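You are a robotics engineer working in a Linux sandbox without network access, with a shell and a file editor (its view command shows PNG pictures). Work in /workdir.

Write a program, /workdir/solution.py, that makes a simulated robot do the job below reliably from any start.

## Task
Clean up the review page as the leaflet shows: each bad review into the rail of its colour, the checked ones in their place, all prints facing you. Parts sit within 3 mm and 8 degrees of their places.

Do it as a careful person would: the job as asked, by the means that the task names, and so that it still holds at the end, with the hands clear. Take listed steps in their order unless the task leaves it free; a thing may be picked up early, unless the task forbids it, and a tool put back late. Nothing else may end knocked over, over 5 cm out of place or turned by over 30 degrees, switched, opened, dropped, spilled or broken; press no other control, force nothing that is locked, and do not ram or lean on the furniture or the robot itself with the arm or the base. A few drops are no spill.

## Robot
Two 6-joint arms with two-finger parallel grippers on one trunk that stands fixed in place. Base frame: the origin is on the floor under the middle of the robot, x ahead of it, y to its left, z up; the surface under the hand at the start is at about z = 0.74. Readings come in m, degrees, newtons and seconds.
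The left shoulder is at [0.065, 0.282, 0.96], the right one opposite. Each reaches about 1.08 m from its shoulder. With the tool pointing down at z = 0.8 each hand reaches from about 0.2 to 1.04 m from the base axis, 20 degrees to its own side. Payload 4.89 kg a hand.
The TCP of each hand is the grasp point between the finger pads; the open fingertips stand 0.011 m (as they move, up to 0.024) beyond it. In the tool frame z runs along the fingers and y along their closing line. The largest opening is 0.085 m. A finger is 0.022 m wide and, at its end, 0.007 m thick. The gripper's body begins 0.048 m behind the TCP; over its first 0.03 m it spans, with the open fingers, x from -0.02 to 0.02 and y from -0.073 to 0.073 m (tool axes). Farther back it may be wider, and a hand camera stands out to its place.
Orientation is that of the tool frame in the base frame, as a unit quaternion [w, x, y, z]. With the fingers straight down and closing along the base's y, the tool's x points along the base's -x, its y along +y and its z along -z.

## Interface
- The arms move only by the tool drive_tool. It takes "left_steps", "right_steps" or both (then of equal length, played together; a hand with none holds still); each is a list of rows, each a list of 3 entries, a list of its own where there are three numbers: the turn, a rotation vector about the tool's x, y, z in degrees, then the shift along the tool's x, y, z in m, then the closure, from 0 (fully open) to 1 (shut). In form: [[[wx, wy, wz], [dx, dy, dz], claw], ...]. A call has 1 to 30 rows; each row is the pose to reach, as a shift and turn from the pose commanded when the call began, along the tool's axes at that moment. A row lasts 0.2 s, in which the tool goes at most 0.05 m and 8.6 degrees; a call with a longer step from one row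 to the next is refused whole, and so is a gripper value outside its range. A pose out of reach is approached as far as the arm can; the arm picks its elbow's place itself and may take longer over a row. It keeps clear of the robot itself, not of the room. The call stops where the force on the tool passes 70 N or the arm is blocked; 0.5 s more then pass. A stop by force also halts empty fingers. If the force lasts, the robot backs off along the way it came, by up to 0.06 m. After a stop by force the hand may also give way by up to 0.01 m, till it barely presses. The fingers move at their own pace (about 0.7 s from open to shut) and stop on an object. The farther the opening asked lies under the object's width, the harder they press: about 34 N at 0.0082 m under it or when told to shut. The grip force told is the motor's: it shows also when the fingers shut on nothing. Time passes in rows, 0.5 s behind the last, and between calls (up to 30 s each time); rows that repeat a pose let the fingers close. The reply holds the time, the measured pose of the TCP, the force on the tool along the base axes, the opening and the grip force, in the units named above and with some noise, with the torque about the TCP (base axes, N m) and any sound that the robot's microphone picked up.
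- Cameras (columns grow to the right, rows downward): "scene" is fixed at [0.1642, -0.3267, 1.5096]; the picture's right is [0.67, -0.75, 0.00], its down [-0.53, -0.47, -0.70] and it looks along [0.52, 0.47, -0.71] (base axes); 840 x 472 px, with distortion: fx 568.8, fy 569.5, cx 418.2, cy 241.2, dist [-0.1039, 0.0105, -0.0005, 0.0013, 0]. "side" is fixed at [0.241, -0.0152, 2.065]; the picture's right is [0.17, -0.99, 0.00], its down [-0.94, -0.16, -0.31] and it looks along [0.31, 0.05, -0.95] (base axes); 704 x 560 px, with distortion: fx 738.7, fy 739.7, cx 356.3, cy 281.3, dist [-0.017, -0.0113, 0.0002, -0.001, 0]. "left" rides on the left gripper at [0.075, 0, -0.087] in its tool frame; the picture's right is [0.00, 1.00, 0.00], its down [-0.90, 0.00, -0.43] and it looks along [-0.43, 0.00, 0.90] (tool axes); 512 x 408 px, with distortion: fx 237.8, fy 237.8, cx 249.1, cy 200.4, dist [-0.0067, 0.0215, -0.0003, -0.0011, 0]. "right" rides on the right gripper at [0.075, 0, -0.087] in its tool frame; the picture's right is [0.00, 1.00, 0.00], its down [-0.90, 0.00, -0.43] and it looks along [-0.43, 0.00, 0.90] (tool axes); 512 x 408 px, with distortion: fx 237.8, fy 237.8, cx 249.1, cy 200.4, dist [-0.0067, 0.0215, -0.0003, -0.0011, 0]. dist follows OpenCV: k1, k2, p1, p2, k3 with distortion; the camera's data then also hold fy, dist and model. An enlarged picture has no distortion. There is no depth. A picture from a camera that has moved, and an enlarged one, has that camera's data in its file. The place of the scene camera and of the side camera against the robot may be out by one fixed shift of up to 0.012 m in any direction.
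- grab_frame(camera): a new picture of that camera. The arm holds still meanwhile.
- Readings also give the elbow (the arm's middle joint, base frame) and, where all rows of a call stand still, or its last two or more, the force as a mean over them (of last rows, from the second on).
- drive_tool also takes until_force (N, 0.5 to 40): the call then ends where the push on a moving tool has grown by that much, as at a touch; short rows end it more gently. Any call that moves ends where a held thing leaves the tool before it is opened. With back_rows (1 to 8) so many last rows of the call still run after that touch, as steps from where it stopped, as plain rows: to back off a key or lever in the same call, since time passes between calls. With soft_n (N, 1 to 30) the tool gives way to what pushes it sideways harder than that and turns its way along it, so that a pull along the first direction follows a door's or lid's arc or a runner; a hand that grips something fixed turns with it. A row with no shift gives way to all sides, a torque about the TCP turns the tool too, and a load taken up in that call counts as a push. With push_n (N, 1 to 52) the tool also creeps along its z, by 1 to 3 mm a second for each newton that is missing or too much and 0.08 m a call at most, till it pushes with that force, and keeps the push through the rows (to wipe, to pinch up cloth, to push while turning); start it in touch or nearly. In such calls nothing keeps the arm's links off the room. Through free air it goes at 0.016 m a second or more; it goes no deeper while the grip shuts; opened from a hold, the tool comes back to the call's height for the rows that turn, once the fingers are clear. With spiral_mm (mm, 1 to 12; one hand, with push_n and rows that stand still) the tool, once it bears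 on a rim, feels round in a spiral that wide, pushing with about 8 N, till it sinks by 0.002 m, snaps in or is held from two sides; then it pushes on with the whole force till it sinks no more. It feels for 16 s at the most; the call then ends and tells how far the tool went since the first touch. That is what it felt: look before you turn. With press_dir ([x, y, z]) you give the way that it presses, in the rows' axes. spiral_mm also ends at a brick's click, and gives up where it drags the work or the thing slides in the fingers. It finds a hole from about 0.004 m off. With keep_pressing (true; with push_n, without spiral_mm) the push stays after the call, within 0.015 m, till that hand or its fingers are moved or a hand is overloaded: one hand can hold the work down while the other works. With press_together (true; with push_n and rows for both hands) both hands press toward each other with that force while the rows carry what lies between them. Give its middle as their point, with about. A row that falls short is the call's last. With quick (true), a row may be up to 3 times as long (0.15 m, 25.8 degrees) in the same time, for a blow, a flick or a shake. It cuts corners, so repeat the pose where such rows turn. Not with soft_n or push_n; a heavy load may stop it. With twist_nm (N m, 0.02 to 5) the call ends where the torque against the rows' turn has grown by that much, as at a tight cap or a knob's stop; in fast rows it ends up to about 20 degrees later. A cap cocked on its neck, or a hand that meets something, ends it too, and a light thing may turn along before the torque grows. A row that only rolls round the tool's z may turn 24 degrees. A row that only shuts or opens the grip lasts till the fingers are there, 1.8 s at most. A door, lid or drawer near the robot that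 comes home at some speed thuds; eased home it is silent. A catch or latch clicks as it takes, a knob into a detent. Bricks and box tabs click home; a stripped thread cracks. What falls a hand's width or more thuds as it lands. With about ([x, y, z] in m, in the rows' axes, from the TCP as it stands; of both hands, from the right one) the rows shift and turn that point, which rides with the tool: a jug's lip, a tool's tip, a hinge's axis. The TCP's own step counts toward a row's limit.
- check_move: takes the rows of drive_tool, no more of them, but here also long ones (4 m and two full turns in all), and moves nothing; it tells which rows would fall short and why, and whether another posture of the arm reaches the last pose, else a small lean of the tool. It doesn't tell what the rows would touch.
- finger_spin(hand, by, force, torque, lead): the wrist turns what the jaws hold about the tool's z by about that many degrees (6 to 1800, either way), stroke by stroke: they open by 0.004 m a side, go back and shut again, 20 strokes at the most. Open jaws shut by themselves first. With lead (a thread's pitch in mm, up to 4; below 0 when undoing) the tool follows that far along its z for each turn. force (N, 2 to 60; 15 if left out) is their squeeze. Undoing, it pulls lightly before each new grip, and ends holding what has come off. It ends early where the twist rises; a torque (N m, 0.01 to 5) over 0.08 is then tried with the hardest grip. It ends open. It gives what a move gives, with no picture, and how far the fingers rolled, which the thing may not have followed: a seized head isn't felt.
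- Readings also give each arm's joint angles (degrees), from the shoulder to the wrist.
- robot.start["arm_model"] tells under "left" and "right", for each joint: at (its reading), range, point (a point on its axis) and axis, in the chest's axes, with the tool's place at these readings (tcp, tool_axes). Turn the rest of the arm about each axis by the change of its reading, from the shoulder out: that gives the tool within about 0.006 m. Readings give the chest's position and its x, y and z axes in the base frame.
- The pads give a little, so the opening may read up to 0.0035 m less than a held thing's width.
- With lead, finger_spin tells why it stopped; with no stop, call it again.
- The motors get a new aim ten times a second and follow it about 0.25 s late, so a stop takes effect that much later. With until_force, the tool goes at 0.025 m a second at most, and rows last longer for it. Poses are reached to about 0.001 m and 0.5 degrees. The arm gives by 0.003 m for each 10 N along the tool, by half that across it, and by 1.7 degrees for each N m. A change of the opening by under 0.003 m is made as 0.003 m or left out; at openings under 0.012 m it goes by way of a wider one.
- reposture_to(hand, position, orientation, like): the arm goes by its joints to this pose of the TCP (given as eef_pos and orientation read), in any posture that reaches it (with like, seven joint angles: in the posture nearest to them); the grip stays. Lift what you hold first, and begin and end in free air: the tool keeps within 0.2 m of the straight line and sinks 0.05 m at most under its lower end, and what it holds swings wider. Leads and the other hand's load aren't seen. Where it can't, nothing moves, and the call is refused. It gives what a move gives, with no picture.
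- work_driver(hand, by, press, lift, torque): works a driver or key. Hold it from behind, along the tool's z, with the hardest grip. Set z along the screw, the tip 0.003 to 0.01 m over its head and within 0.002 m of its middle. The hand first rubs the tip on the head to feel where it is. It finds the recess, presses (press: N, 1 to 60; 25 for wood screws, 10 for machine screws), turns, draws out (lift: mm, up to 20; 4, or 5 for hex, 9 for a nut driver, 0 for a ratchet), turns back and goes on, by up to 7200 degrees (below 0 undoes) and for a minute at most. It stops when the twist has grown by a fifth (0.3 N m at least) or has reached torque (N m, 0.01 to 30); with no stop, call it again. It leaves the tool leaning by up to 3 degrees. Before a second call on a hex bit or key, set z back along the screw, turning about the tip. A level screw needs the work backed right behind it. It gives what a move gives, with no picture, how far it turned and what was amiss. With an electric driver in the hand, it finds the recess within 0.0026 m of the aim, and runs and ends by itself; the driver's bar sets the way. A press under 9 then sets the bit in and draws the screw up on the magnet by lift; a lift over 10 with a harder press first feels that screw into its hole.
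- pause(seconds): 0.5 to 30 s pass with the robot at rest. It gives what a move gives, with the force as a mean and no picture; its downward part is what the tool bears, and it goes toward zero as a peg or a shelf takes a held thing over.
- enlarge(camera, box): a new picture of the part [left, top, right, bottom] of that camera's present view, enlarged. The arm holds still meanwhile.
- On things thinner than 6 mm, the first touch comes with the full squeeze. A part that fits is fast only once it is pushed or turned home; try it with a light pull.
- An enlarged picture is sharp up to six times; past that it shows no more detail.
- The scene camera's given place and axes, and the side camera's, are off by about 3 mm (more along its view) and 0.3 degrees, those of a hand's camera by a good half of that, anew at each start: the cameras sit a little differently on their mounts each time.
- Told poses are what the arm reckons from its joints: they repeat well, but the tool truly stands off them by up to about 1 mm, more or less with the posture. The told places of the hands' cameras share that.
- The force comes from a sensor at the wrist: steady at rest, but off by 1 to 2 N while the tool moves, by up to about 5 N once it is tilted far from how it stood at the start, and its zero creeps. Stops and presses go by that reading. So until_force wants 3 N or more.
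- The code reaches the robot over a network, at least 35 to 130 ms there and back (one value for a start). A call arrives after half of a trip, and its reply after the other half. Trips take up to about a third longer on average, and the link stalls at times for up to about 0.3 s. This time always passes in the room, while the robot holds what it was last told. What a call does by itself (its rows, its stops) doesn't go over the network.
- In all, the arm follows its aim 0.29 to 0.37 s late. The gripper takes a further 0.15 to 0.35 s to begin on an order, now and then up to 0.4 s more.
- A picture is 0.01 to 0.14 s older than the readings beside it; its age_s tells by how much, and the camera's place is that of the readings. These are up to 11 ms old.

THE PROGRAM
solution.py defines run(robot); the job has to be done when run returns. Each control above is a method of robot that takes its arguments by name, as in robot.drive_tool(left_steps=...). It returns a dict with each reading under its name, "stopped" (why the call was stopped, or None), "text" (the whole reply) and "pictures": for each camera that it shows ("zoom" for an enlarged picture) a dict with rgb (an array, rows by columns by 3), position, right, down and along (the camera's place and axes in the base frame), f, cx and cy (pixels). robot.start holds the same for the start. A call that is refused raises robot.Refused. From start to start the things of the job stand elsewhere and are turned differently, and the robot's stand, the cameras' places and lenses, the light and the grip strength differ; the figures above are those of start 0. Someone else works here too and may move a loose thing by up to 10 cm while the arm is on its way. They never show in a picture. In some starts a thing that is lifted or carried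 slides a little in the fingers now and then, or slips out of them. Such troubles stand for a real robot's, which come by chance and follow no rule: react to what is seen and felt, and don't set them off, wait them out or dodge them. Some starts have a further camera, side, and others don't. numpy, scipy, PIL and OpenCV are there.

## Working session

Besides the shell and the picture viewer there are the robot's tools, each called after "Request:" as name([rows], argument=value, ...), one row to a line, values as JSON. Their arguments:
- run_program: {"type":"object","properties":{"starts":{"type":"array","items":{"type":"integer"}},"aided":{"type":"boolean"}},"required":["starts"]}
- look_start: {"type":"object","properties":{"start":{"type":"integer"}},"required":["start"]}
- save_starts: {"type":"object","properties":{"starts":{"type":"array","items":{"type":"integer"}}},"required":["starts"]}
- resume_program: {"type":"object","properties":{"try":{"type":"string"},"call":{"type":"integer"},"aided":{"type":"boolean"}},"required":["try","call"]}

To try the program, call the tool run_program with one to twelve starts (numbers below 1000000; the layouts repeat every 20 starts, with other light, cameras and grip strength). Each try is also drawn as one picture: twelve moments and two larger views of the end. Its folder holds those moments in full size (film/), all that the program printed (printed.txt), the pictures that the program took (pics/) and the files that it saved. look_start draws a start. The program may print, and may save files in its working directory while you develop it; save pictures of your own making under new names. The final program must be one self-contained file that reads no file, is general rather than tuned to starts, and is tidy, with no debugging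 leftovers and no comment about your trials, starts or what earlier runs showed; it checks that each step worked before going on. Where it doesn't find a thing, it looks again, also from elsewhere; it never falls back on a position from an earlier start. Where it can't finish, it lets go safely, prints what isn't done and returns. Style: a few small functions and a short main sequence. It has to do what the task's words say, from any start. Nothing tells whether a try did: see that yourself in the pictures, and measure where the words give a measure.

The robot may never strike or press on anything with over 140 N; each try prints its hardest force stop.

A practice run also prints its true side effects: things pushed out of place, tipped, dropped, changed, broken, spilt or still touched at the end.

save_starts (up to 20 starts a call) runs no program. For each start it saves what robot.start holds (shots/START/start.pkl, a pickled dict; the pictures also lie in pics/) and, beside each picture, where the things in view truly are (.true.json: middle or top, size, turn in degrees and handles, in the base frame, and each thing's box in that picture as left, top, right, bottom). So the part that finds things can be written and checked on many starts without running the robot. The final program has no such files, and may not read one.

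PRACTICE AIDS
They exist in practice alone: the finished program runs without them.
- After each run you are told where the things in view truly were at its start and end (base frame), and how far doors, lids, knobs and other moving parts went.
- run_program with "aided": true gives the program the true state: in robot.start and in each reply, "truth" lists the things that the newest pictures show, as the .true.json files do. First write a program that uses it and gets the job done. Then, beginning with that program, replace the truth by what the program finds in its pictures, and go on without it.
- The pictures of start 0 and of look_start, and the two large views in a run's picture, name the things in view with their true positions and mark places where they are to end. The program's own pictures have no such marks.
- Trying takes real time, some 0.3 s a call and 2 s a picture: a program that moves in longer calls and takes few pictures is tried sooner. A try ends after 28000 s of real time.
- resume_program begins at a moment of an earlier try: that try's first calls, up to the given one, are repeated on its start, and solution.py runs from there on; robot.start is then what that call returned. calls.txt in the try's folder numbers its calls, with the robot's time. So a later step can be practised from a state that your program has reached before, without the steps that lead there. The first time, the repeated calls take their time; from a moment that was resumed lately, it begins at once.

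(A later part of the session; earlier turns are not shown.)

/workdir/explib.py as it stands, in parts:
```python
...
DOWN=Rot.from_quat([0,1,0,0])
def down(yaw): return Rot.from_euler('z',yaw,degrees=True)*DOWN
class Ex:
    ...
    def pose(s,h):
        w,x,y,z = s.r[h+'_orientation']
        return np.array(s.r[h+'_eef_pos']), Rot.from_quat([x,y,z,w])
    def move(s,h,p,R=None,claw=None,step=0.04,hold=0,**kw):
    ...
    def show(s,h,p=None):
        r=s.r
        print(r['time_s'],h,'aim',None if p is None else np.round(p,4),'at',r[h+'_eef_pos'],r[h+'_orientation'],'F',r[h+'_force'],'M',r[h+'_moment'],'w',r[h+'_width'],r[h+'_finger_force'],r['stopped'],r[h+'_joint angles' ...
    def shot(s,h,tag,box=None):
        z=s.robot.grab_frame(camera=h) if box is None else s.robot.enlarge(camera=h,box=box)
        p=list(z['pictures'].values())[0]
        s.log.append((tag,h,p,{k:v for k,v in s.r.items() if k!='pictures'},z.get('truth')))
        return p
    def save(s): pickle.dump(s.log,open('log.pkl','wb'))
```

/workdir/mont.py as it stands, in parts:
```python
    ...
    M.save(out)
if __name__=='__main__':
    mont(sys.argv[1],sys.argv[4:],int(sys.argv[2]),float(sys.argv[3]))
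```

View /tmp/a.png

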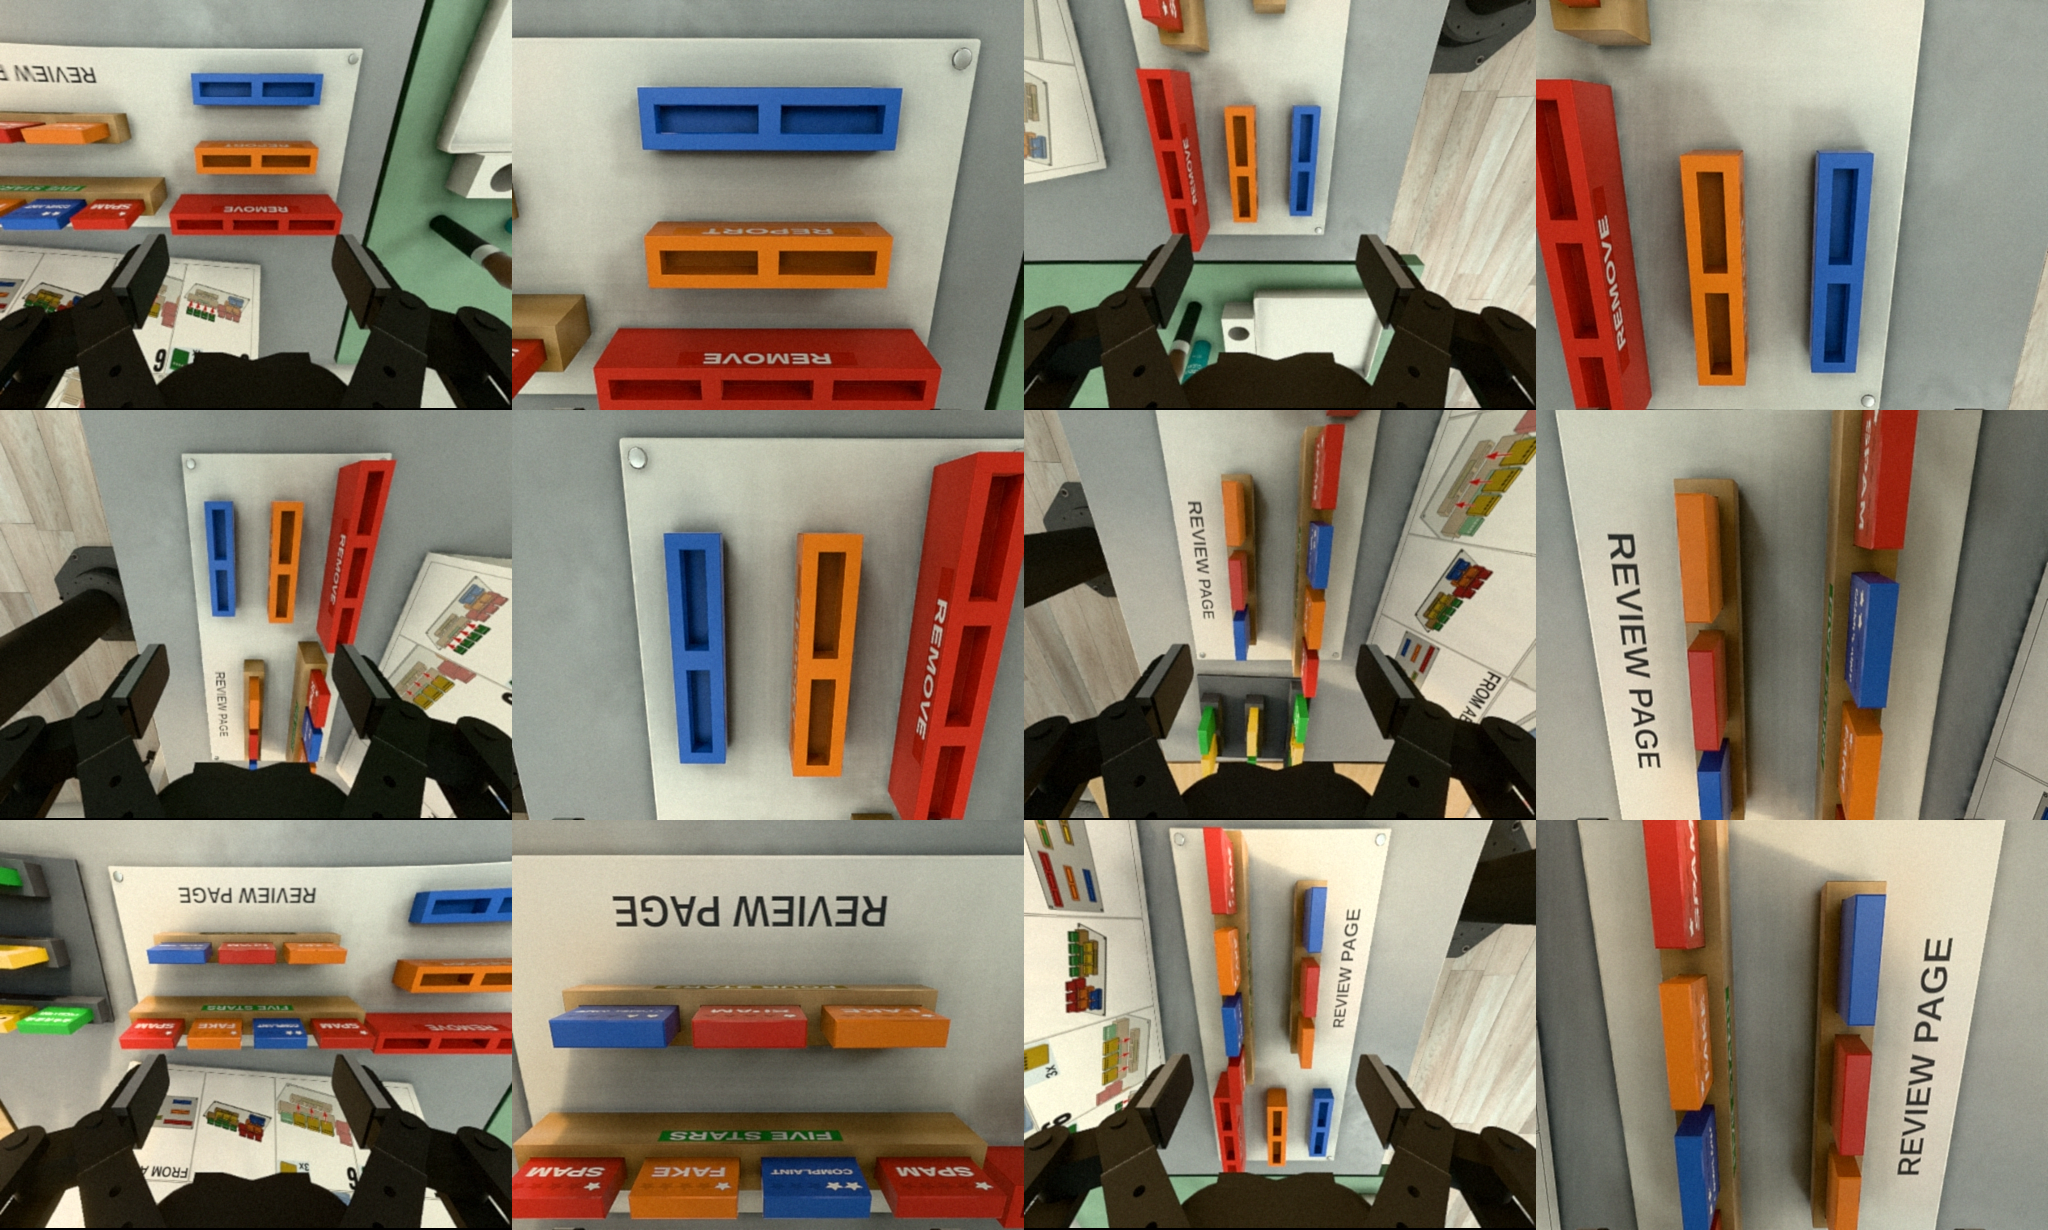

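View /tmp/b.png

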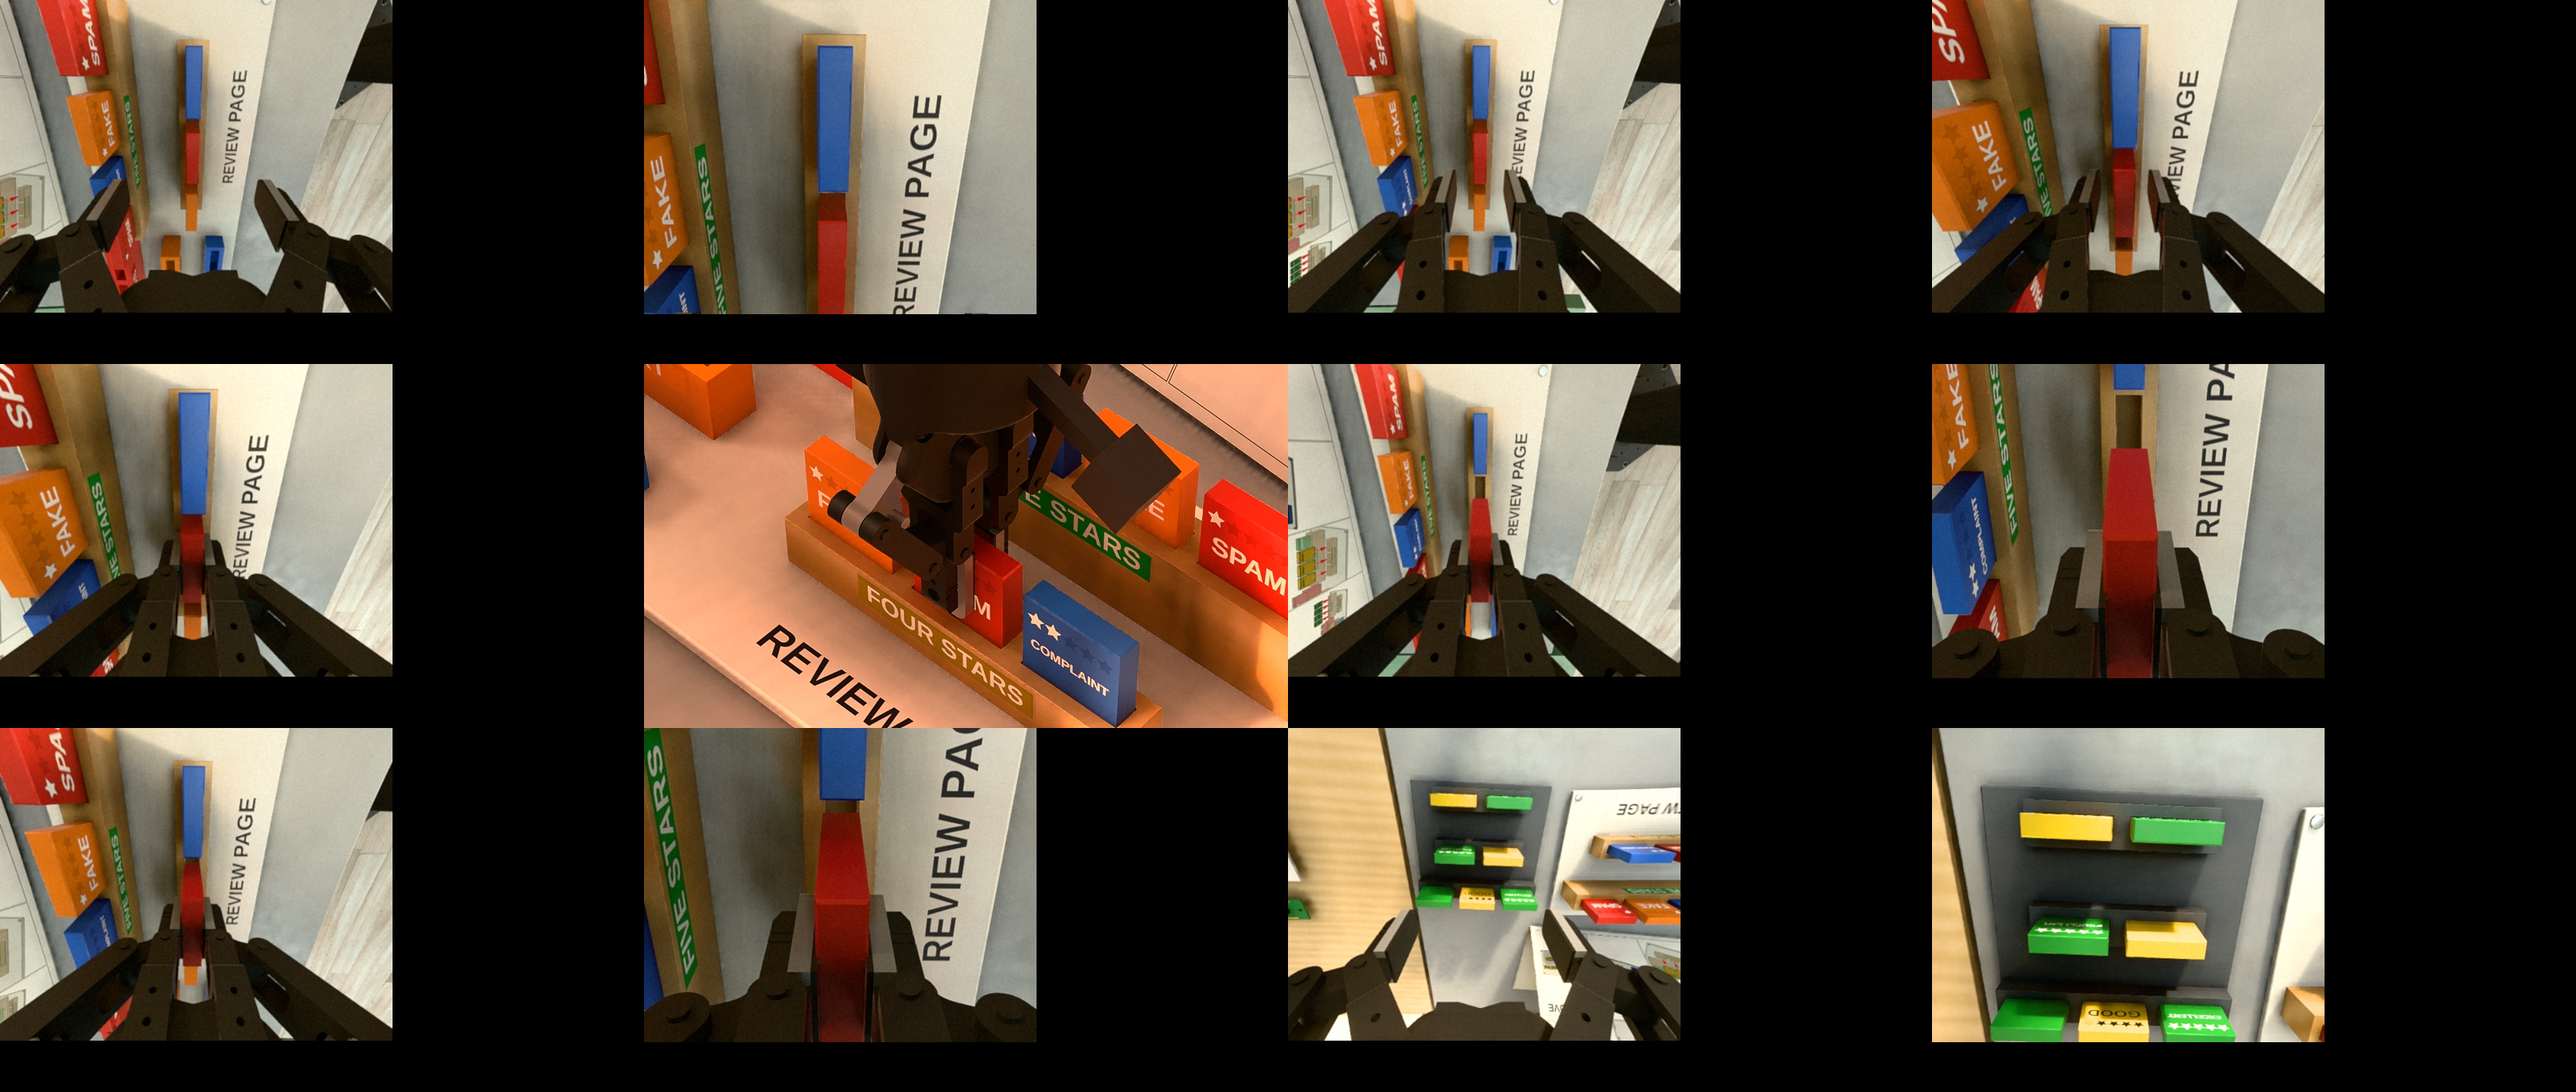

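```bash
cd /workdir; cat > tri.py <<'E'
import pickle,numpy as np
L=pickle.load(open('/workdir/runs/004_start0/log.pkl','rb'))
def ray(i,u,v):
    p=L[i][2]; d=p['along']+p['right']*(u-p['cx'])/p['f']+p['down']*(v-p['cy'])/p['f']
    return p['position'],d/np.linalg.norm(d)
def tri(*obs):
    A=np.zeros((3,3));b=np.zeros(3)
    for o in obs:
        c,d=ray(*o);M=np.eye(3)-np.outer(d,d);A+=M;b+=M@c
    return np.round(np.linalg.solve(A,b)-[0.7,0.109,0.74],4)
def onz(i,u,v,z):
    c,d=ray(i,u,v); return np.round(c+d*(z-c[2])/d[2]-[0.7,0.109,0.74],4)
print('blue',tri((1,126,88),(3,337,153),(7,169,353)),tri((1,390,88),(3,320,372),(7,153,123)),tri((1,133,150),(3,281,153),(7,213,353)))
print('orange',tri((1,133,237),(3,197,156),(7,282,365)),tri((1,380,237),(3,209,384),(7,289,123)),tri((1,138,288),(3,144,156),(7,329,365)))
print('red',tri((1,83,367),(3,35,86),(6,305,242)),tri((1,429,367),(2,166,251),(7,469,50)))
print('plate',onz(0,362,49,.744),onz(10,108,46,.744),onz(12,147,9,.744),onz(12,366,9,.744))
print('wood',onz(11,51,172,.776),onz(11,425,172,.776),onz(13,289,61,.776),onz(13,349,61,.776))
E
python3 tri.py
```

```text
blue [-0.1263  0.1741  0.0266] [-0.1261  0.302   0.0262] [-0.0985  0.1742  0.0263]
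orange [-0.0574  0.174   0.0417] [-0.0582  0.3019  0.0413] [-0.0306  0.1741  0.0422]
red [-0.0064  0.1496  0.0755] [0.0149 0.3314 0.0573]
plate [-0.1492  0.3447  0.004 ] [-0.1521 -0.1401  0.004 ] [ 0.0574 -0.1418  0.004 ] [-0.1509 -0.1411  0.004 ]
wood [-0.0888 -0.094   0.036 ] [-0.0878  0.0928  0.036 ] [-0.0613 -0.0963  0.036 ] [-0.0887 -0.0963  0.036 ]
```

```bash
cd /workdir; cat > core.py <<'E'
import itertools
import cv2
import numpy as np
from scipy.ndimage import map_coordinates
from scipy.spatial.transform import Rotation

CORNERS = np.array(list(itertools.product((-1, 1), repeat=3)), float)
BOX_EDGES = np.array([(a, b) for a in range(8) for b in range(a) if abs(CORNERS[a] - CORNERS[b]).sum() == 2])

def frame(pos=(0,0,0), turn=(0,0,0)):
    m=np.eye(4); m[:3,:3]=cv2.Rodrigues(np.asarray(turn,float))[0]; m[:3,3]=pos; return m
def apply(m,p): return np.asarray(p)@m[:3,:3].T+m[:3,3]
def box_edges(pose,size): return apply(pose,CORNERS*np.asarray(size)/2)[BOX_EDGES]
def tool_pose(r,h):
    w,x,y,z=r[h+'_orientation']
    return frame(r[h+'_eef_pos'],Rotation.from_quat([x,y,z,w]).as_rotvec())

def gripper_solids(tool,w):
    out=[(tool@frame((0,0,-0.09)),(0.08,0.09,0.06))]
    for s in (-1,1):
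        out.append((tool@frame((0,s*(w/2+0.006),0.0)),(0.026,0.016,0.052)))
        out.append((tool@frame((0,s*(w/2+0.04),-0.045)),(0.046,0.08,0.06)))
    return out

class View:
    def __init__(s,pic,tool,width):
        s.rgb=cv2.GaussianBlur(pic['rgb'].astype(np.float32),(0,0),0.7)
        s.told=np.eye(4); s.told[:3]=np.column_stack([pic['right'],pic['down'],pic['along'],pic['position']])
        s.f=np.array([pic['f'],pic.get('fy',pic['f'])]); s.c=np.array([pic['cx'],pic['cy']])
        s.dist=pic.get('dist',np.zeros(5)); s.tool=tool; s.own=gripper_solids(tool,width); s.mount=np.zeros(6); s.off=0.0
    def pose(s): return s.told@frame(s.mount[:3],s.mount[3:])
    def project(s,p):
        q=apply(np.linalg.inv(s.pose()),p); z=np.maximum(q[...,2],1e-3)
        x,y=np.clip(q[...,0]/z,-2,2),np.clip(q[...,1]/z,-2,2)
        k1,k2,p1,p2,k3=s.dist; r=x*x+y*y; g=1+r*(k1+r*(k2+r*k3))
        return np.stack([x*g+2*p1*x*y+p2*(r+2*x*x),y*g+p1*(r+2*y*y)+2*p2*x*y],-1)*s.f+s.c+s.off
    def sees(s,p,solids,margin=3):
        uv=s.project(p); h,w=s.rgb.shape[:2]
        ok=(uv>margin).all(-1)&(uv<(w-1-margin,h-1-margin)).all(-1)
        eye=s.pose()[:3,3]
        for pose,size in list(solids)+s.own:
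            inv=np.linalg.inv(pose); o=apply(inv,eye); d=apply(inv,p)-o; d[abs(d)<1e-9]=1e-9
            half=np.asarray(size)/2-0.0002
            a,b=(-half-o)/d,(half-o)/d
            near,far=np.minimum(a,b).max(-1),np.maximum(a,b).min(-1)
            ok&=~((near<far)&(near<1)&(far>0))
        return ok
    def sample(s,uv):
        return np.stack([map_coordinates(s.rgb[...,c],[uv[...,1],uv[...,0]],order=1,mode='nearest') for c in range(3)],-1)

def match(view,edges,solids,reach,piece=0.008):
    """reach in metres"""
    length=np.linalg.norm(edges[:,1]-edges[:,0],axis=1)
    n=np.maximum((length/piece).round().astype(int),1)
    idx=np.repeat(np.arange(len(edges)),n)
    t=np.concatenate([(np.arange(k)+0.5)/k for k in n])
    ts=t[:,None]+np.linspace(-0.35,0.35,7)/n[idx,None]
    pts=edges[idx,0,None]+ts[...,None]*(edges[idx,1]-edges[idx,0])[:,None]
    uv=view.project(pts); run=uv[:,-1]-uv[:,0]; span=np.linalg.norm(run,axis=1)
    ok=view.sees(pts[:,::3],solids).all(1)&(span>2)
    idx,t,pts,uv,run,span=idx[ok],t[ok],pts[ok],uv[ok],run[ok],span[ok]
    normal=np.column_stack([-run[:,1],run[:,0]])/span[:,None]
    scale=view.f[0]/np.maximum(apply(np.linalg.inv(view.pose()),pts[:,3])[:,2],0.02)
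    px=np.maximum(reach*scale,2.0)
    m=int(np.ceil(px.max())) if len(px) else 2
    offs=np.arange(-2*m-3,2*m+4)*0.5
    prof=view.sample(uv[:,:,None]+offs[:,None]*normal[:,None,None]).mean(1)
    g=np.linalg.norm(prof[:,2:]-prof[:,:-2],axis=-1); offs=offs[1:-1]
    mid=g[:,1:-1]; peak=(mid>=g[:,:-2])&(mid>g[:,2:])&(abs(offs[1:-1])<=px[:,None])
    score=peak*np.sqrt(mid)*np.exp(-0.5*(offs[1:-1]/px[:,None])**2*2)
    k=score.argmax(1)+1; r=np.arange(len(k))
    a,b,c=g[r,k-1],g[r,k],g[r,k+1]
    shift=offs[k]+0.25*(a-c)/np.minimum(a-2*b+c,-1e-6)
    good=(score.max(1)>0)&(b>3)
    weight=good*np.clip(b/15,0,1)
    return idx,t,uv[:,3]+np.where(good,shift,0)[:,None]*normal,normal/scale[:,None],weight

def fit(model,x0,sigma,views,reaches=(0.004,0.002,0.001,0.001),verbose=False):
    x0=np.asarray(x0,float); x=x0.copy(); sigma=np.asarray(sigma,float)
    for reach in reaches:
        edges,solids=model(x); M=[match(v,edges,solids,reach) for v in views]
        def res(x):
            e,_=model(x)
            return np.concatenate([((v.project(e[i,0]+t[:,None]*(e[i,1]-e[i,0]))-uv)*n).sum(1) for v,(i,t,uv,n,_) in zip(views,M)])
        w0=np.concatenate([m[4] for m in M]); c=reach/4
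        r=res(x); J=np.column_stack([(res(x+d)-r)/1e-5 for d in np.eye(len(x))*1e-5]); step=np.zeros(len(x))
        for _ in range(8):
            w=w0/(1+((r+J@step)/c)**2)/0.0005**2
            H=J.T@(J*w[:,None])+np.diag(sigma**-2.)
            step=-np.linalg.solve(H,J.T@(w*r)+(x-x0)/sigma**2)
        x=x+step; r=res(x)
        if verbose: print(reach,len(r),'med',np.median(abs(r[w0>0]))*1000,'inl',np.mean((abs(r)<0.0004)&(w0>0)))
    return x,np.mean((abs(r)<0.0005)&(w0>0)),np.sqrt(np.diag(np.linalg.inv(H)))

def draw(view,edges,solids,k=2):
    im=cv2.resize(view.rgb.clip(0,255).astype(np.uint8),None,fx=k,fy=k,interpolation=cv2.INTER_CUBIC)
    for a,b in edges:
        n=max(int(np.linalg.norm(b-a)/0.002),2); p=a+np.linspace(0,1,n)[:,None]*(b-a)
        for u in view.project(p[view.sees(p,solids)]): 
            cv2.circle(im,tuple(((u+0.5)*k-0.5).round().astype(int)),1,(0,255,255),-1)
    return im
E
cat > geo.py <<'E'
from core import *
import pickle
from PIL import Image
L=pickle.load(open('/workdir/runs/004_start0/log.pkl','rb'))
def V(i): return View(L[i][2],tool_pose(L[i][3],L[i][1]),L[i][3][L[i][1]+'_width'])
views=[V(i) for i in range(16)]
P=dict(bx=0.7,by=0.109,byaw=0,bz=0.74,m0=0,m1=0,m2=0,m3=0,m4=0,m5=0,off=0,
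 five_z=0.058,four_z=0.036,red_x=0.0235,red_y=0.238,red_z=0.058,or_x=-0.0445,or_y=0.238,or_z=0.042,bl_x=-0.1125,bl_y=0.238,bl_z=0.026,
 sl=0.053,sw=0.015,rw=0.027,rl=0.004,px0=-0.151,px1=0.057,py0=-0.141,py1=0.345,pz=0.004,ww=0.027,wl=0.004,tl=0.05,tw=0.012,pitch=0.062)
names=list(P)
def model(x):
    p=dict(zip(names,x)); B=frame((p['bx'],p['by'],p['bz']),(0,0,p['byaw']))
    for v in views: v.mount=np.array([p[f'm{i}'] for i in range(6)]); v.off=p['off']*1000
    E=[];S=[]
    def box(c,s,sel=None):
        pose=B@frame(c); E.append(box_edges(pose,s)); S.append((pose,s))
    pose=B@frame(((p['px0']+p['px1'])/2,(p['py0']+p['py1'])/2,p['pz'])); E.append(box_edges(pose,(p['px1']-p['px0'],p['py1']-p['py0'],0))[[1,4,9,10]] if 0 else np.array([e for e in box_edges(pose,(p['px1']-p['px0'],p['py1']-p['py0'],1e-6)) if e[0,2]==e[1,2] and e[0,2]>pose[2,3]]))
    for x_,y_,z_,n,tile in ((0,0,p['five_z'],4,0.042),(-0.075,0,p['four_z'],3,0.02),(p['red_x'],p['red_y'],p['red_z'],3,0),(p['or_x'],p['or_y'],p['or_z'],2,0),(p['bl_x'],p['bl_y'],p['bl_z'],2,0)):
        box((x_,y_,(z_+p['pz'])/2),(p['ww' if tile else 'rw'],n*p['pitch']+p['wl' if tile else 'rl'],z_-p['pz']))
        for k in range(n):
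            y=y_+(k-(n-1)/2)*p['pitch']
            if tile: box((x_,y,tile+0.029),(p['tw'],p['tl'],0.058))
            else:
                c=apply(B@frame((x_,y,z_)),np.array([[-1,-1,0],[-1,1,0],[1,1,0],[1,-1,0]])*[p['sw']/2,p['sl']/2,0]); E.append(np.stack([c,np.roll(c,1,0)],1))
    return np.concatenate(E),S
if __name__=='__main__':
    x=np.array(list(P.values()),float); sig=np.full(len(x),0.02); sig[names.index('bz')]=1e-5
    x,q,sd=fit(model,x,sig,views,(0.008,0.006,0.004,0.003,0.002,0.001,0.001,0.001),True)
    for n,a,b in zip(names,x,sd): print(n,round(a*1000,2),round(b*1000,2),end=' | ')
    e,s=model(x)
    ims=[draw(views[i],e,s,1.5) for i in (1,6,11,13)]
    ims=[i[:612] for i in ims]
    Image.fromarray(np.vstack([np.hstack(ims[:2]),np.hstack(ims[2:])])).save('/tmp/a.png')
E
time python3 geo.py
```

```text
0.008 6437 med 0.20321139473529448 inl 0.7376106882087929
0.006 6085 med 0.19022018576243574 inl 0.7531635168447001
0.004 6163 med 0.17470256803321674 inl 0.7841960084374493
0.003 6075 med 0.16872683171792688 inl 0.8042798353909465
0.002 6075 med 0.16048806576720162 inl 0.8162962962962963
0.001 6075 med 0.15123382745712563 inl 0.8177777777777778
0.001 6070 med 0.1520379357553169 inl 0.8164744645799011
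0.001 6072 med 0.15144357568814562 inl 0.8165349143610013
bx 700.03 0.02 | by 107.29 0.03 | byaw -1.87 0.15 | bz 740.0 0.01 | m0 -0.83 0.07 | m1 1.44 0.09 | m2 -2.95 0.09 | m3 -0.1 0.36 | m4 0.07 0.24 | m5 -2.36 0.12 | off -0.49 0.03 | five_z 59.18 0.18 | four_z 36.87 0.23 | red_x 23.29 0.05 | red_y 239.13 0.06 | red_z 62.24 0.13 | or_x -44.92 0.05 | or_y 239.03 0.06 | or_z 46.7 0.14 | bl_x -113.0 0.04 | bl_y 239.06 0.06 | bl_z 30.74 0.16 | sl 51.0 0.08 | sw 12.95 0.05 | rw 27.8 0.04 | rl 3.66 0.11 | px0 -149.71 0.05 | px1 59.42 0.06 | py0 -138.43 0.09 | py1 345.45 0.07 | pz 8.96 0.13 | ww 27.8 0.05 | wl 4.05 0.16 | tl 50.07 0.07 | tw 11.97 0.05 | pitch 62.02 0.03 | 
real	0m6.333s
user	0m6.960s
sys	0m0.248s
```

View /tmp/a.png

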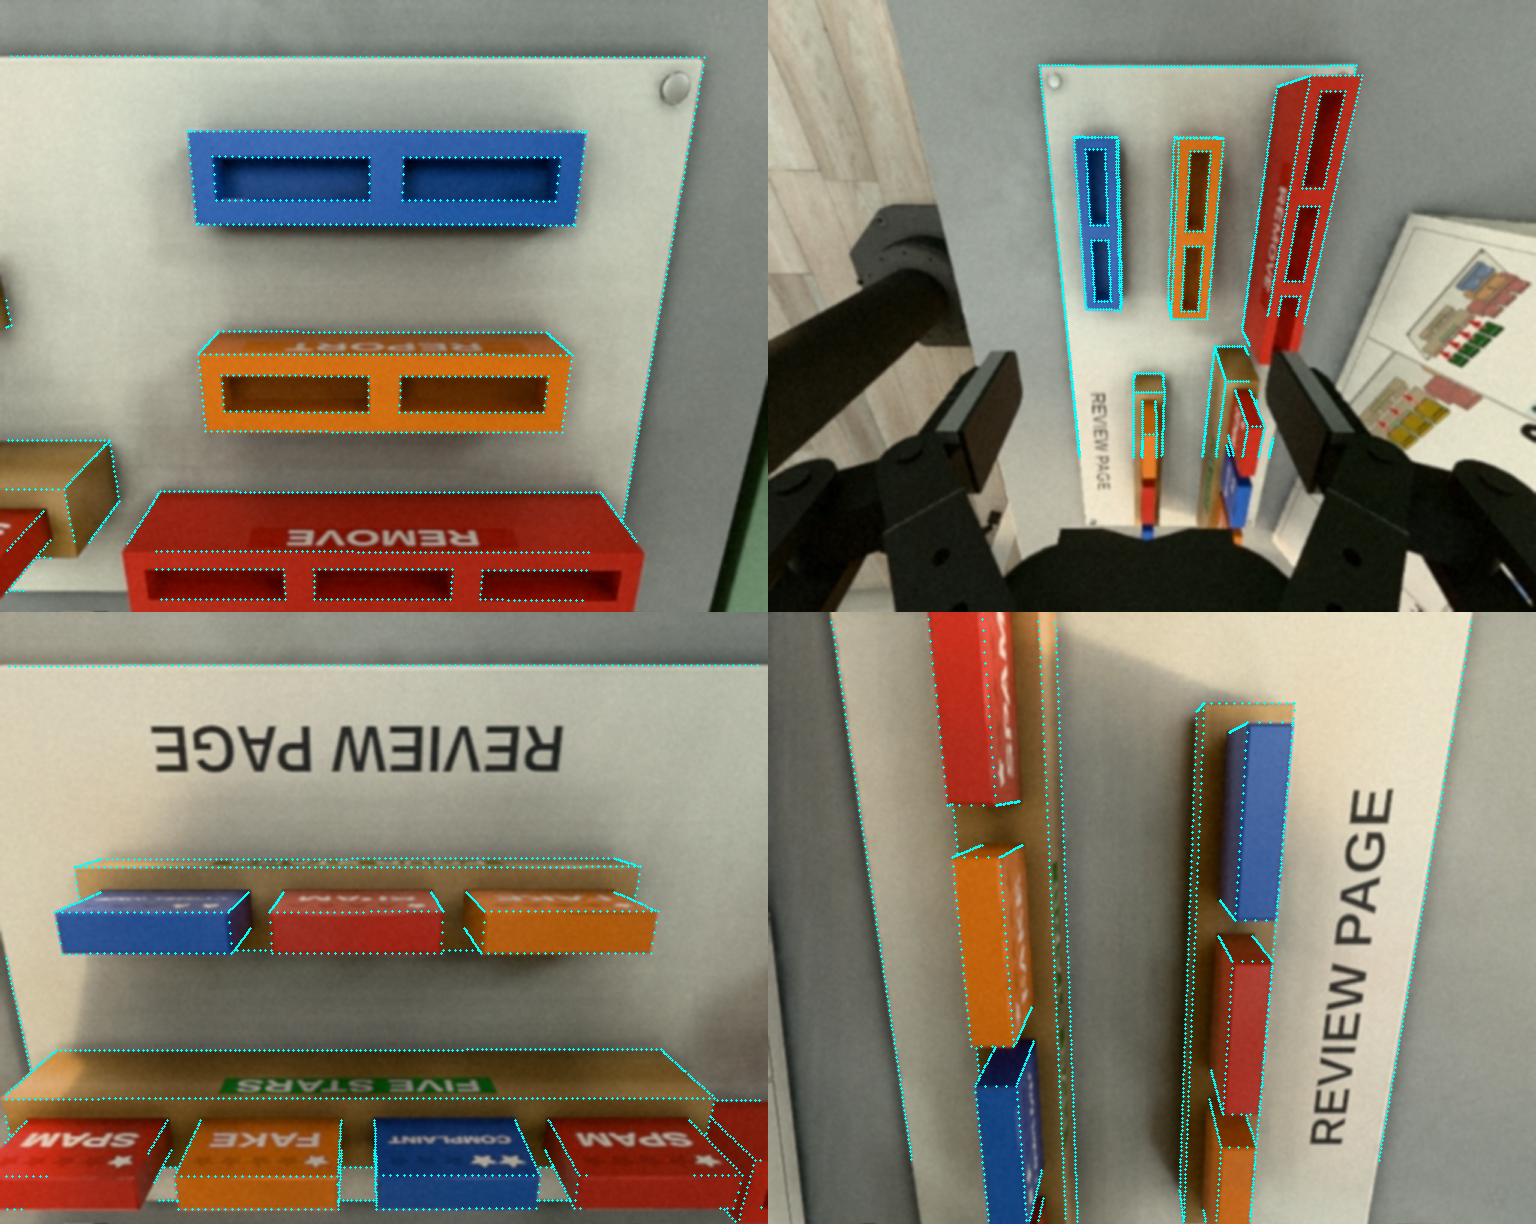

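```bash
cd /workdir; cat > geo2.py <<'E'
from geo import *
import geo
x=np.array(list(P.values()),float); 
fixed=dict(five_z=.058,four_z=.036,red_x=.023,red_y=.239,red_z=.062,or_x=-.045,or_y=.239,or_z=.046,bl_x=-.113,bl_y=.239,bl_z=.030,sl=.051,sw=.013,rw=.028,rl=.004,px0=-.15,px1=.06,py0=-.139,py1=.345,pz=.008,ww=.028,wl=.004,off=-0.0005)
sig=np.full(len(x),1e-6)
for k,v in fixed.items(): x[names.index(k)]=v
for k in 'bx by byaw m0 m1 m2 m3 m4 m5'.split(): sig[names.index(k)]=0.01
x,q,sd=fit(model,x,sig,views,(0.004,0.002,0.001,0.001),True)
print(np.round(x[:10]*1000,2))
sig[:]=1e-6; sig[:4]=0.01
for i,v in enumerate(views):
    y,q,sd=fit(model,x,sig,[v],(0.002,0.001,0.001))
    print(i,L[i][0],np.round((y-x)[:4]*1000,2),round(q,2),np.round(sd[:4]*1000,2))
# holder
hv=[V(i) for i in range(24,32)]
Q=dict(x=.63,y=-.16,yaw=np.radians(-3),z=.74,m0=0,m1=0,m2=0,m3=0,m4=0,m5=0,pz=.006,px=.18,py=.194,rz=.028,rw=.028,rl=.004,row=.068)
qn=list(Q)
def hm(x):
    p=dict(zip(qn,x)); B=frame((p['x'],p['y'],p['z']),(0,0,p['yaw']))
    for v in hv: v.mount=x[4:10]; v.off=-0.5
    E=[];S=[]
    def box(c,s):
        pose=B@frame(c); E.append(box_edges(pose,s)); S.append((pose,s))
    box((0,0,p['pz']/2),(p['px'],p['py'],p['pz']))
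    for r,n in ((-1,2),(0,2),(1,3)):
        box((r*p['row'],0,(p['rz']+p['pz'])/2),(p['rw'],n*.062+p['rl'],p['rz']-p['pz']))
        for k in range(n): box((r*p['row'],(k-(n-1)/2)*.062,.041),(.012,.05,.058))
    return np.concatenate(E),S
x=np.array(list(Q.values()),float); sig=np.full(len(x),0.02); sig[3]=1e-6
x,q,sd=fit(hm,x,sig,hv,(0.006,0.004,0.003,0.002,0.001,0.001),True)
for n,a,b in zip(qn,x,sd): print(n,round(a*1000,2),round(b*1000,2),end=' | ')
e,s=hm(x)
Image.fromarray(np.hstack([draw(hv[i],e,s,1.5)[:612] for i in (3,5)])).save('/tmp/a.png')
E
python3 geo2.py
cat explib.py > solution.py; cat >> solution.py <<'E'
def run(robot):
    e=Ex(robot)
    e.move('right',[0.45,-0.45,1.1],DOWN)
    c=np.array([0.625,0.109,0.812]); R=down(90)
    e.move('left',c+[0,0,0.06],R,claw=0.65,hold=2)
    e.move('left',c,R,hold=2)
    e.move('left',c,R,claw=1,hold=2)
    for d in [(0,0),(.5,0),(1,0),(1.5,0),(2,0),(-.5,0),(-1,0),(-1.5,0),(-2,0),(0,.5),(0,1),(0,1.5),(0,2),(0,-.5),(0,-1),(0,-1.5),(0,-2)]:
        print('OFFSET',d)
        o=np.array([*d,0])/1000
        e.move('left',e.pose('left')[0]*[1,1,0]+[0,0,c[2]+0.021],R,hold=1)
        e.move('left',c+o+[0,0,0.020],R,hold=2)
        e.move('left',c+o+[0,0,0.006],R,until_force=5,step=0.005)
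    e.move('left',e.pose('left')[0]*[1,1,0]+[0,0,c[2]+0.021],R,hold=1)
    for d in [(2,0),(0,2),(-2,-2)]:
        o=np.array([*d,0])/1000
        e.move('left',e.pose('left')[0]*[1,1,0]+[0,0,c[2]+0.021],R,hold=1)
        e.move('left',c+o+[0,0,0.018],R,hold=2)
        e.r=robot.drive_tool(left_steps=[[[0,0,0],[0,0,0],1]]*5,push_n=8,spiral_mm=4)
        e.show('left'); print(e.r['text'][:300], e.r['text'][-300:])
    e.shot('left','end',[186,130,314,300])
    e.save()
E
```

```text
0.004 6368 med 0.2345770046848193 inl 0.7107412060301508
0.002 6068 med 0.21165559219847913 inl 0.740771259063942
0.001 6061 med 0.20717159249284703 inl 0.7464114832535885
0.001 6061 med 0.20595707500646385 inl 0.7464114832535885
[ 7.0002e+02  1.0739e+02 -2.3600e+00  7.4000e+02 -6.7000e-01  1.7300e+00
 -2.4300e+00  1.9700e+00 -4.9000e-01 -2.4700e+00]
0 rails0 [-0.07  0.12 -0.06  0.29] 0.81 [0.06 0.07 0.3  0.11]
1 rails0z [0.04 0.03 0.23 0.46] 0.97 [0.14 0.07 0.59 0.13]
2 rails90 [0.02 0.01 0.25 0.05] 0.79 [0.14 0.07 0.61 0.13]
3 rails90z [-0.09 -0.02  0.39  0.37] 0.96 [0.17 0.07 0.71 0.15]
4 rails90 [-0.27  0.04 -0.11  0.57] 0.78 [0.08 0.07 0.36 0.12]
5 rails90z [-0.2  -0.05  0.32  1.05] 0.94 [0.16 0.09 0.69 0.17]
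6 rails-90 [0.09 0.02 0.09 0.03] 0.75 [0.09 0.08 0.39 0.12]
7 rails-90z [ 0.05 -0.07  0.15  0.25] 0.91 [0.18 0.08 0.71 0.14]
8 page-90 [-0.09 -0.11 -0.01 -0.64] 0.73 [0.04 0.13 0.54 0.14]
9 page-90z [-0.11 -0.05  0.07 -0.53] 0.93 [0.04 0.1  0.63 0.16]
10 page0 [-0.04  0.11 -0.11 -0.17] 0.81 [0.04 0.06 0.25 0.09]
11 page0z [ 0.01 -0.09 -0.4   0.3 ] 0.9 [0.04 0.07 0.56 0.16]
12 page90 [-0.02 -0.04 -0.37 -0.74] 0.75 [0.04 0.07 0.3  0.11]
13 page90z [ 0.07  0.01  0.26 -0.75] 0.93 [0.04 0.09 0.67 0.17]
14 above [ 0.    0.14 -0.26 -0.35] 0.85 [0.04 0.11 0.64 0.13]
15 abovez [ 0.16  0.13  1.35 -0.08] 0.98 [0.07 0.17 1.26 0.24]
0.006 2521 med 0.30860918378258656 inl 0.5910353034510115
0.004 2486 med 0.24918437514226058 inl 0.6733708769107
0.003 2583 med 0.2403482708198141 inl 0.6856368563685636
0.002 2583 med 0.22619271399220459 inl 0.6964769647696477
0.001 2582 med 0.20965672237199792 inl 0.7056545313710302
0.001 2492 med 0.20799056471785432 inl 0.7046548956661316
x 630.16 0.02 | y -161.05 0.03 | yaw -45.06 0.66 | z 740.0 0.0 | m0 -0.37 0.19 | m1 -1.93 0.18 | m2 -1.46 0.13 | m3 -7.93 0.68 | m4 -1.38 0.75 | m5 1.42 0.54 | pz 9.34 0.16 | px 177.47 0.13 | py 192.42 0.13 | rz 28.91 0.16 | rw 27.88 0.07 | rl 3.44 0.15 | row 67.82 0.04 | 
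```

View /tmp/a.png

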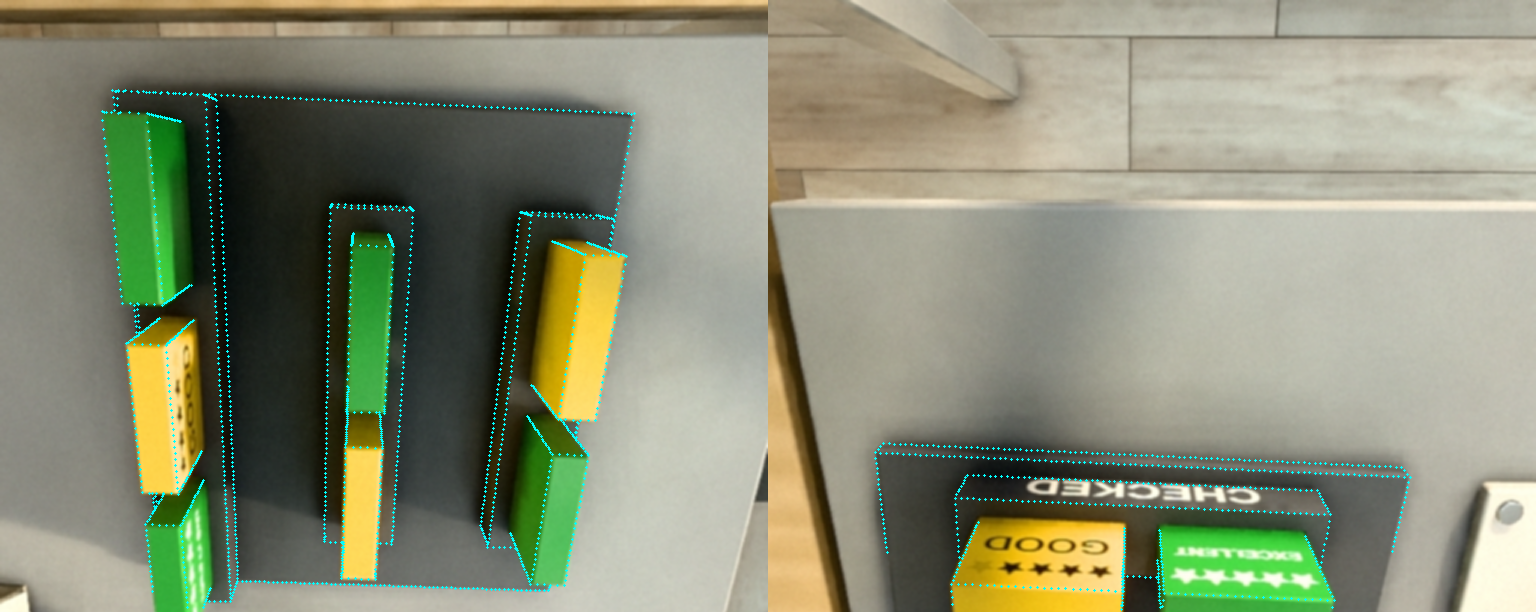

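Request:
run_program(starts=[0], aided=true)

```text
start 0: the program ran to its end; ended at 91 s after 66 calls; force stops 0; side effects: rb red0 is still touched; picture: runs/005_start0/film.png
truly, at the start (base frame, m): fake review tile middle [0.625, 0.171, 0.789], turned -90.0 degrees; spam tile middle [0.625, 0.109, 0.789], turned -90.0 degrees; complaint tile middle [0.625, 0.047, 0.789], turned -90.0 degrees; spam tile middle [0.7, 0.202, 0.811], turned -90.0 degrees; complaint tile middle [0.7, 0.14, 0.811], turned -90.0 degrees; fake review tile middle [0.7, 0.078, 0.811], turned -90.0 degrees; spam tile middle [0.7, 0.016, 0.811], turned -90.0 degrees; five-star tile middle [0.563, -0.126, 0.781], turned -93.0 degrees; four-star tile middle [0.56, -0.188, 0.781], turned -93.0 degrees; four-star tile middle [0.631, -0.129, 0.781], turned 87.0 degrees; five-star tile middle [0.628, -0.191, 0.781], turned -93.0 degrees; five-star tile middle [0.7, -0.101, 0.781], turned -93.0 degrees; four-star tile middle [0.698, -0.163, 0.781], turned -93.0 degrees; five-star tile middle [0.695, -0.225, 0.781], turned 87.0 degrees; tile holder middle [0.63, -0.16, 0.754], turned -93.0 degrees; leaflet middle [0.904, 0.139, 0.873], turned -96.0 degrees
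truly, at the end (base frame, m): fake review tile middle [0.625, 0.171, 0.789], turned -90.0 degrees; spam tile middle [0.625, 0.108, 0.789], turned -90.0 degrees; complaint tile middle [0.625, 0.047, 0.789], turned -90.0 degrees; spam tile middle [0.7, 0.202, 0.811], turned -90.0 degrees; complaint tile middle [0.7, 0.14, 0.811], turned -90.0 degrees; fake review tile middle [0.7, 0.078, 0.811], turned -90.0 degrees; spam tile middle [0.7, 0.016, 0.811], turned -90.0 degrees; five-star tile middle [0.563, -0.126, 0.781], turned -93.0 degrees; four-star tile middle [0.56, -0.188, 0.781], turned -93.0 degrees; four-star tile middle [0.631, -0.129, 0.781], turned 87.0 degrees; five-star tile middle [0.628, -0.191, 0.781], turned -93.0 degrees; five-star tile middle [0.7, -0.101, 0.781], turned -93.0 degrees; four-star tile middle [0.698, -0.163, 0.781], turned -93.0 degrees; five-star tile middle [0.695, -0.225, 0.781], turned 87.0 degrees; leaflet middle [0.904, 0.139, 0.873], turned -96.0 degrees; tile holder middle [0.63, -0.16, 0.754], turned -93.0 degrees
0.001] F [0.6, 0.0, -0.2] M [0.01, 0.08, -0.02] w 0.012 33.9 None [16.8, 32.1, 0.0, 96.5, 128.5, 90.0, 106.9]
77.0 left aim [0.625 0.111 0.83 ] at [0.6253, 0.111, 0.8298] [0.001, 0.708, -0.706, -0.001] F [0.4, -0.1, 0.4] M [0.02, 0.05, -0.01] w 0.012 33.7 None [16.6, 32.2, 0.0, 96.9, 129.0, 90.0, 106.8]
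85.4 left aim None at [0.6244, 0.108, 0.8125] [0.006, -0.706, 0.708, 0.002] F [0.5, 0.9, 1.0] M [-0.07, 0.05, -0.01] w 0.012 33.8 stopped in row 5 (left hand): it sank and bears again, or is held from two sides; the commanded pose is now the measured one [17.2, 33.8, 0.0, 97.4, 131.3, 90.8, 107.1]
time_s: 85.4
left_eef_pos: [0.6244, 0.108, 0.8125]
left_orientation: [0.006, -0.706, 0.708, 0.002]
left_force: [0.5, 0.9, 1.0]
left_mean force: [-0.55, -1.7, 5.78]
left_moment: [-0.07, 0.05, -0.01]
left_width: 0.012
left_finger_force: 33.8
left_joint angles: [17.2, 33.8, 0.0, 97.4, 131.3, 90.8, 107. l went since the first touch: [-0.0005, -0.0015, 0.0003]
chest position: [0.0001, 0.0001, 0.9599]
chest axes: [[1.0, -0.0001, 0.0], [0.0001, 1.0, -0.0001], [0.0, 0.0001, 1.0]]
stopped in row 5 (left hand): it sank and bears again, or is held from two sides; the commanded pose is now the measured one
86.4 left aim [0.6244 0.108  0.833 ] at [0.624, 0.108, 0.8324] [-0.002, -0.707, 0.708, 0.002] F [0.3, -0.4, -0.3] M [0.06, 0.03, -0.02] w 0.012 33.5 None [16.9, 32.1, 0.0, 96.6, 128.4, 89.9, 106.8]
87.7 left aim [0.623 0.107 0.83 ] at [0.624, 0.1068, 0.8304] [0.003, -0.707, 0.708, -0.002] F [0.2, 0.2, 0.0] M [-0.02, 0.02, -0.01] w 0.012 33.4 None [17.1, 32.1, 0.0, 97.1, 129.7, 90.1, 107.0]
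91.2 left aim None at [0.6243, 0.1085, 0.8124] [0.001, -0.706, 0.708, -0.001] F [0.2, 0.2, 1.5] M [0.0, 0.08, -0.01] w 0.012 33.9 stopped in row 5 (left hand): it sank and bears again, or is held from two sides; the commanded pose is now the measured one [16.9, 33.8, 0.0, 97.6, 131.4, 90.1, 106.8]
time_s: 91.2
left_eef_pos: [0.6243, 0.1085, 0.8124]
left_orientation: [0.001, -0.706, 0.708, -0.001]
left_force: [0.2, 0.2, 1.5]
left_mean force: [0.09, 1.14, 4.35]
left_moment: [0.0, 0.08, -0.01]
left_width: 0.012
left_finger_force: 33.9
left_joint angles: [16.9, 33.8, 0.0, 97.6, 131.4, 90.1, 106.8 ]
the left tool went since the first touch: [-0.0001, 0.0008, -0.0147]
chest position: [0.0001, 0.0001, 0.9599]
chest axes: [[1.0, 0.0, 0.0], [0.0, 1.0, 0.0], [0.0, 0.0, 1.0]]
stopped in row 5 (left hand): it sank and bears again, or is held from two sides; the commanded pose is now the measured one
```

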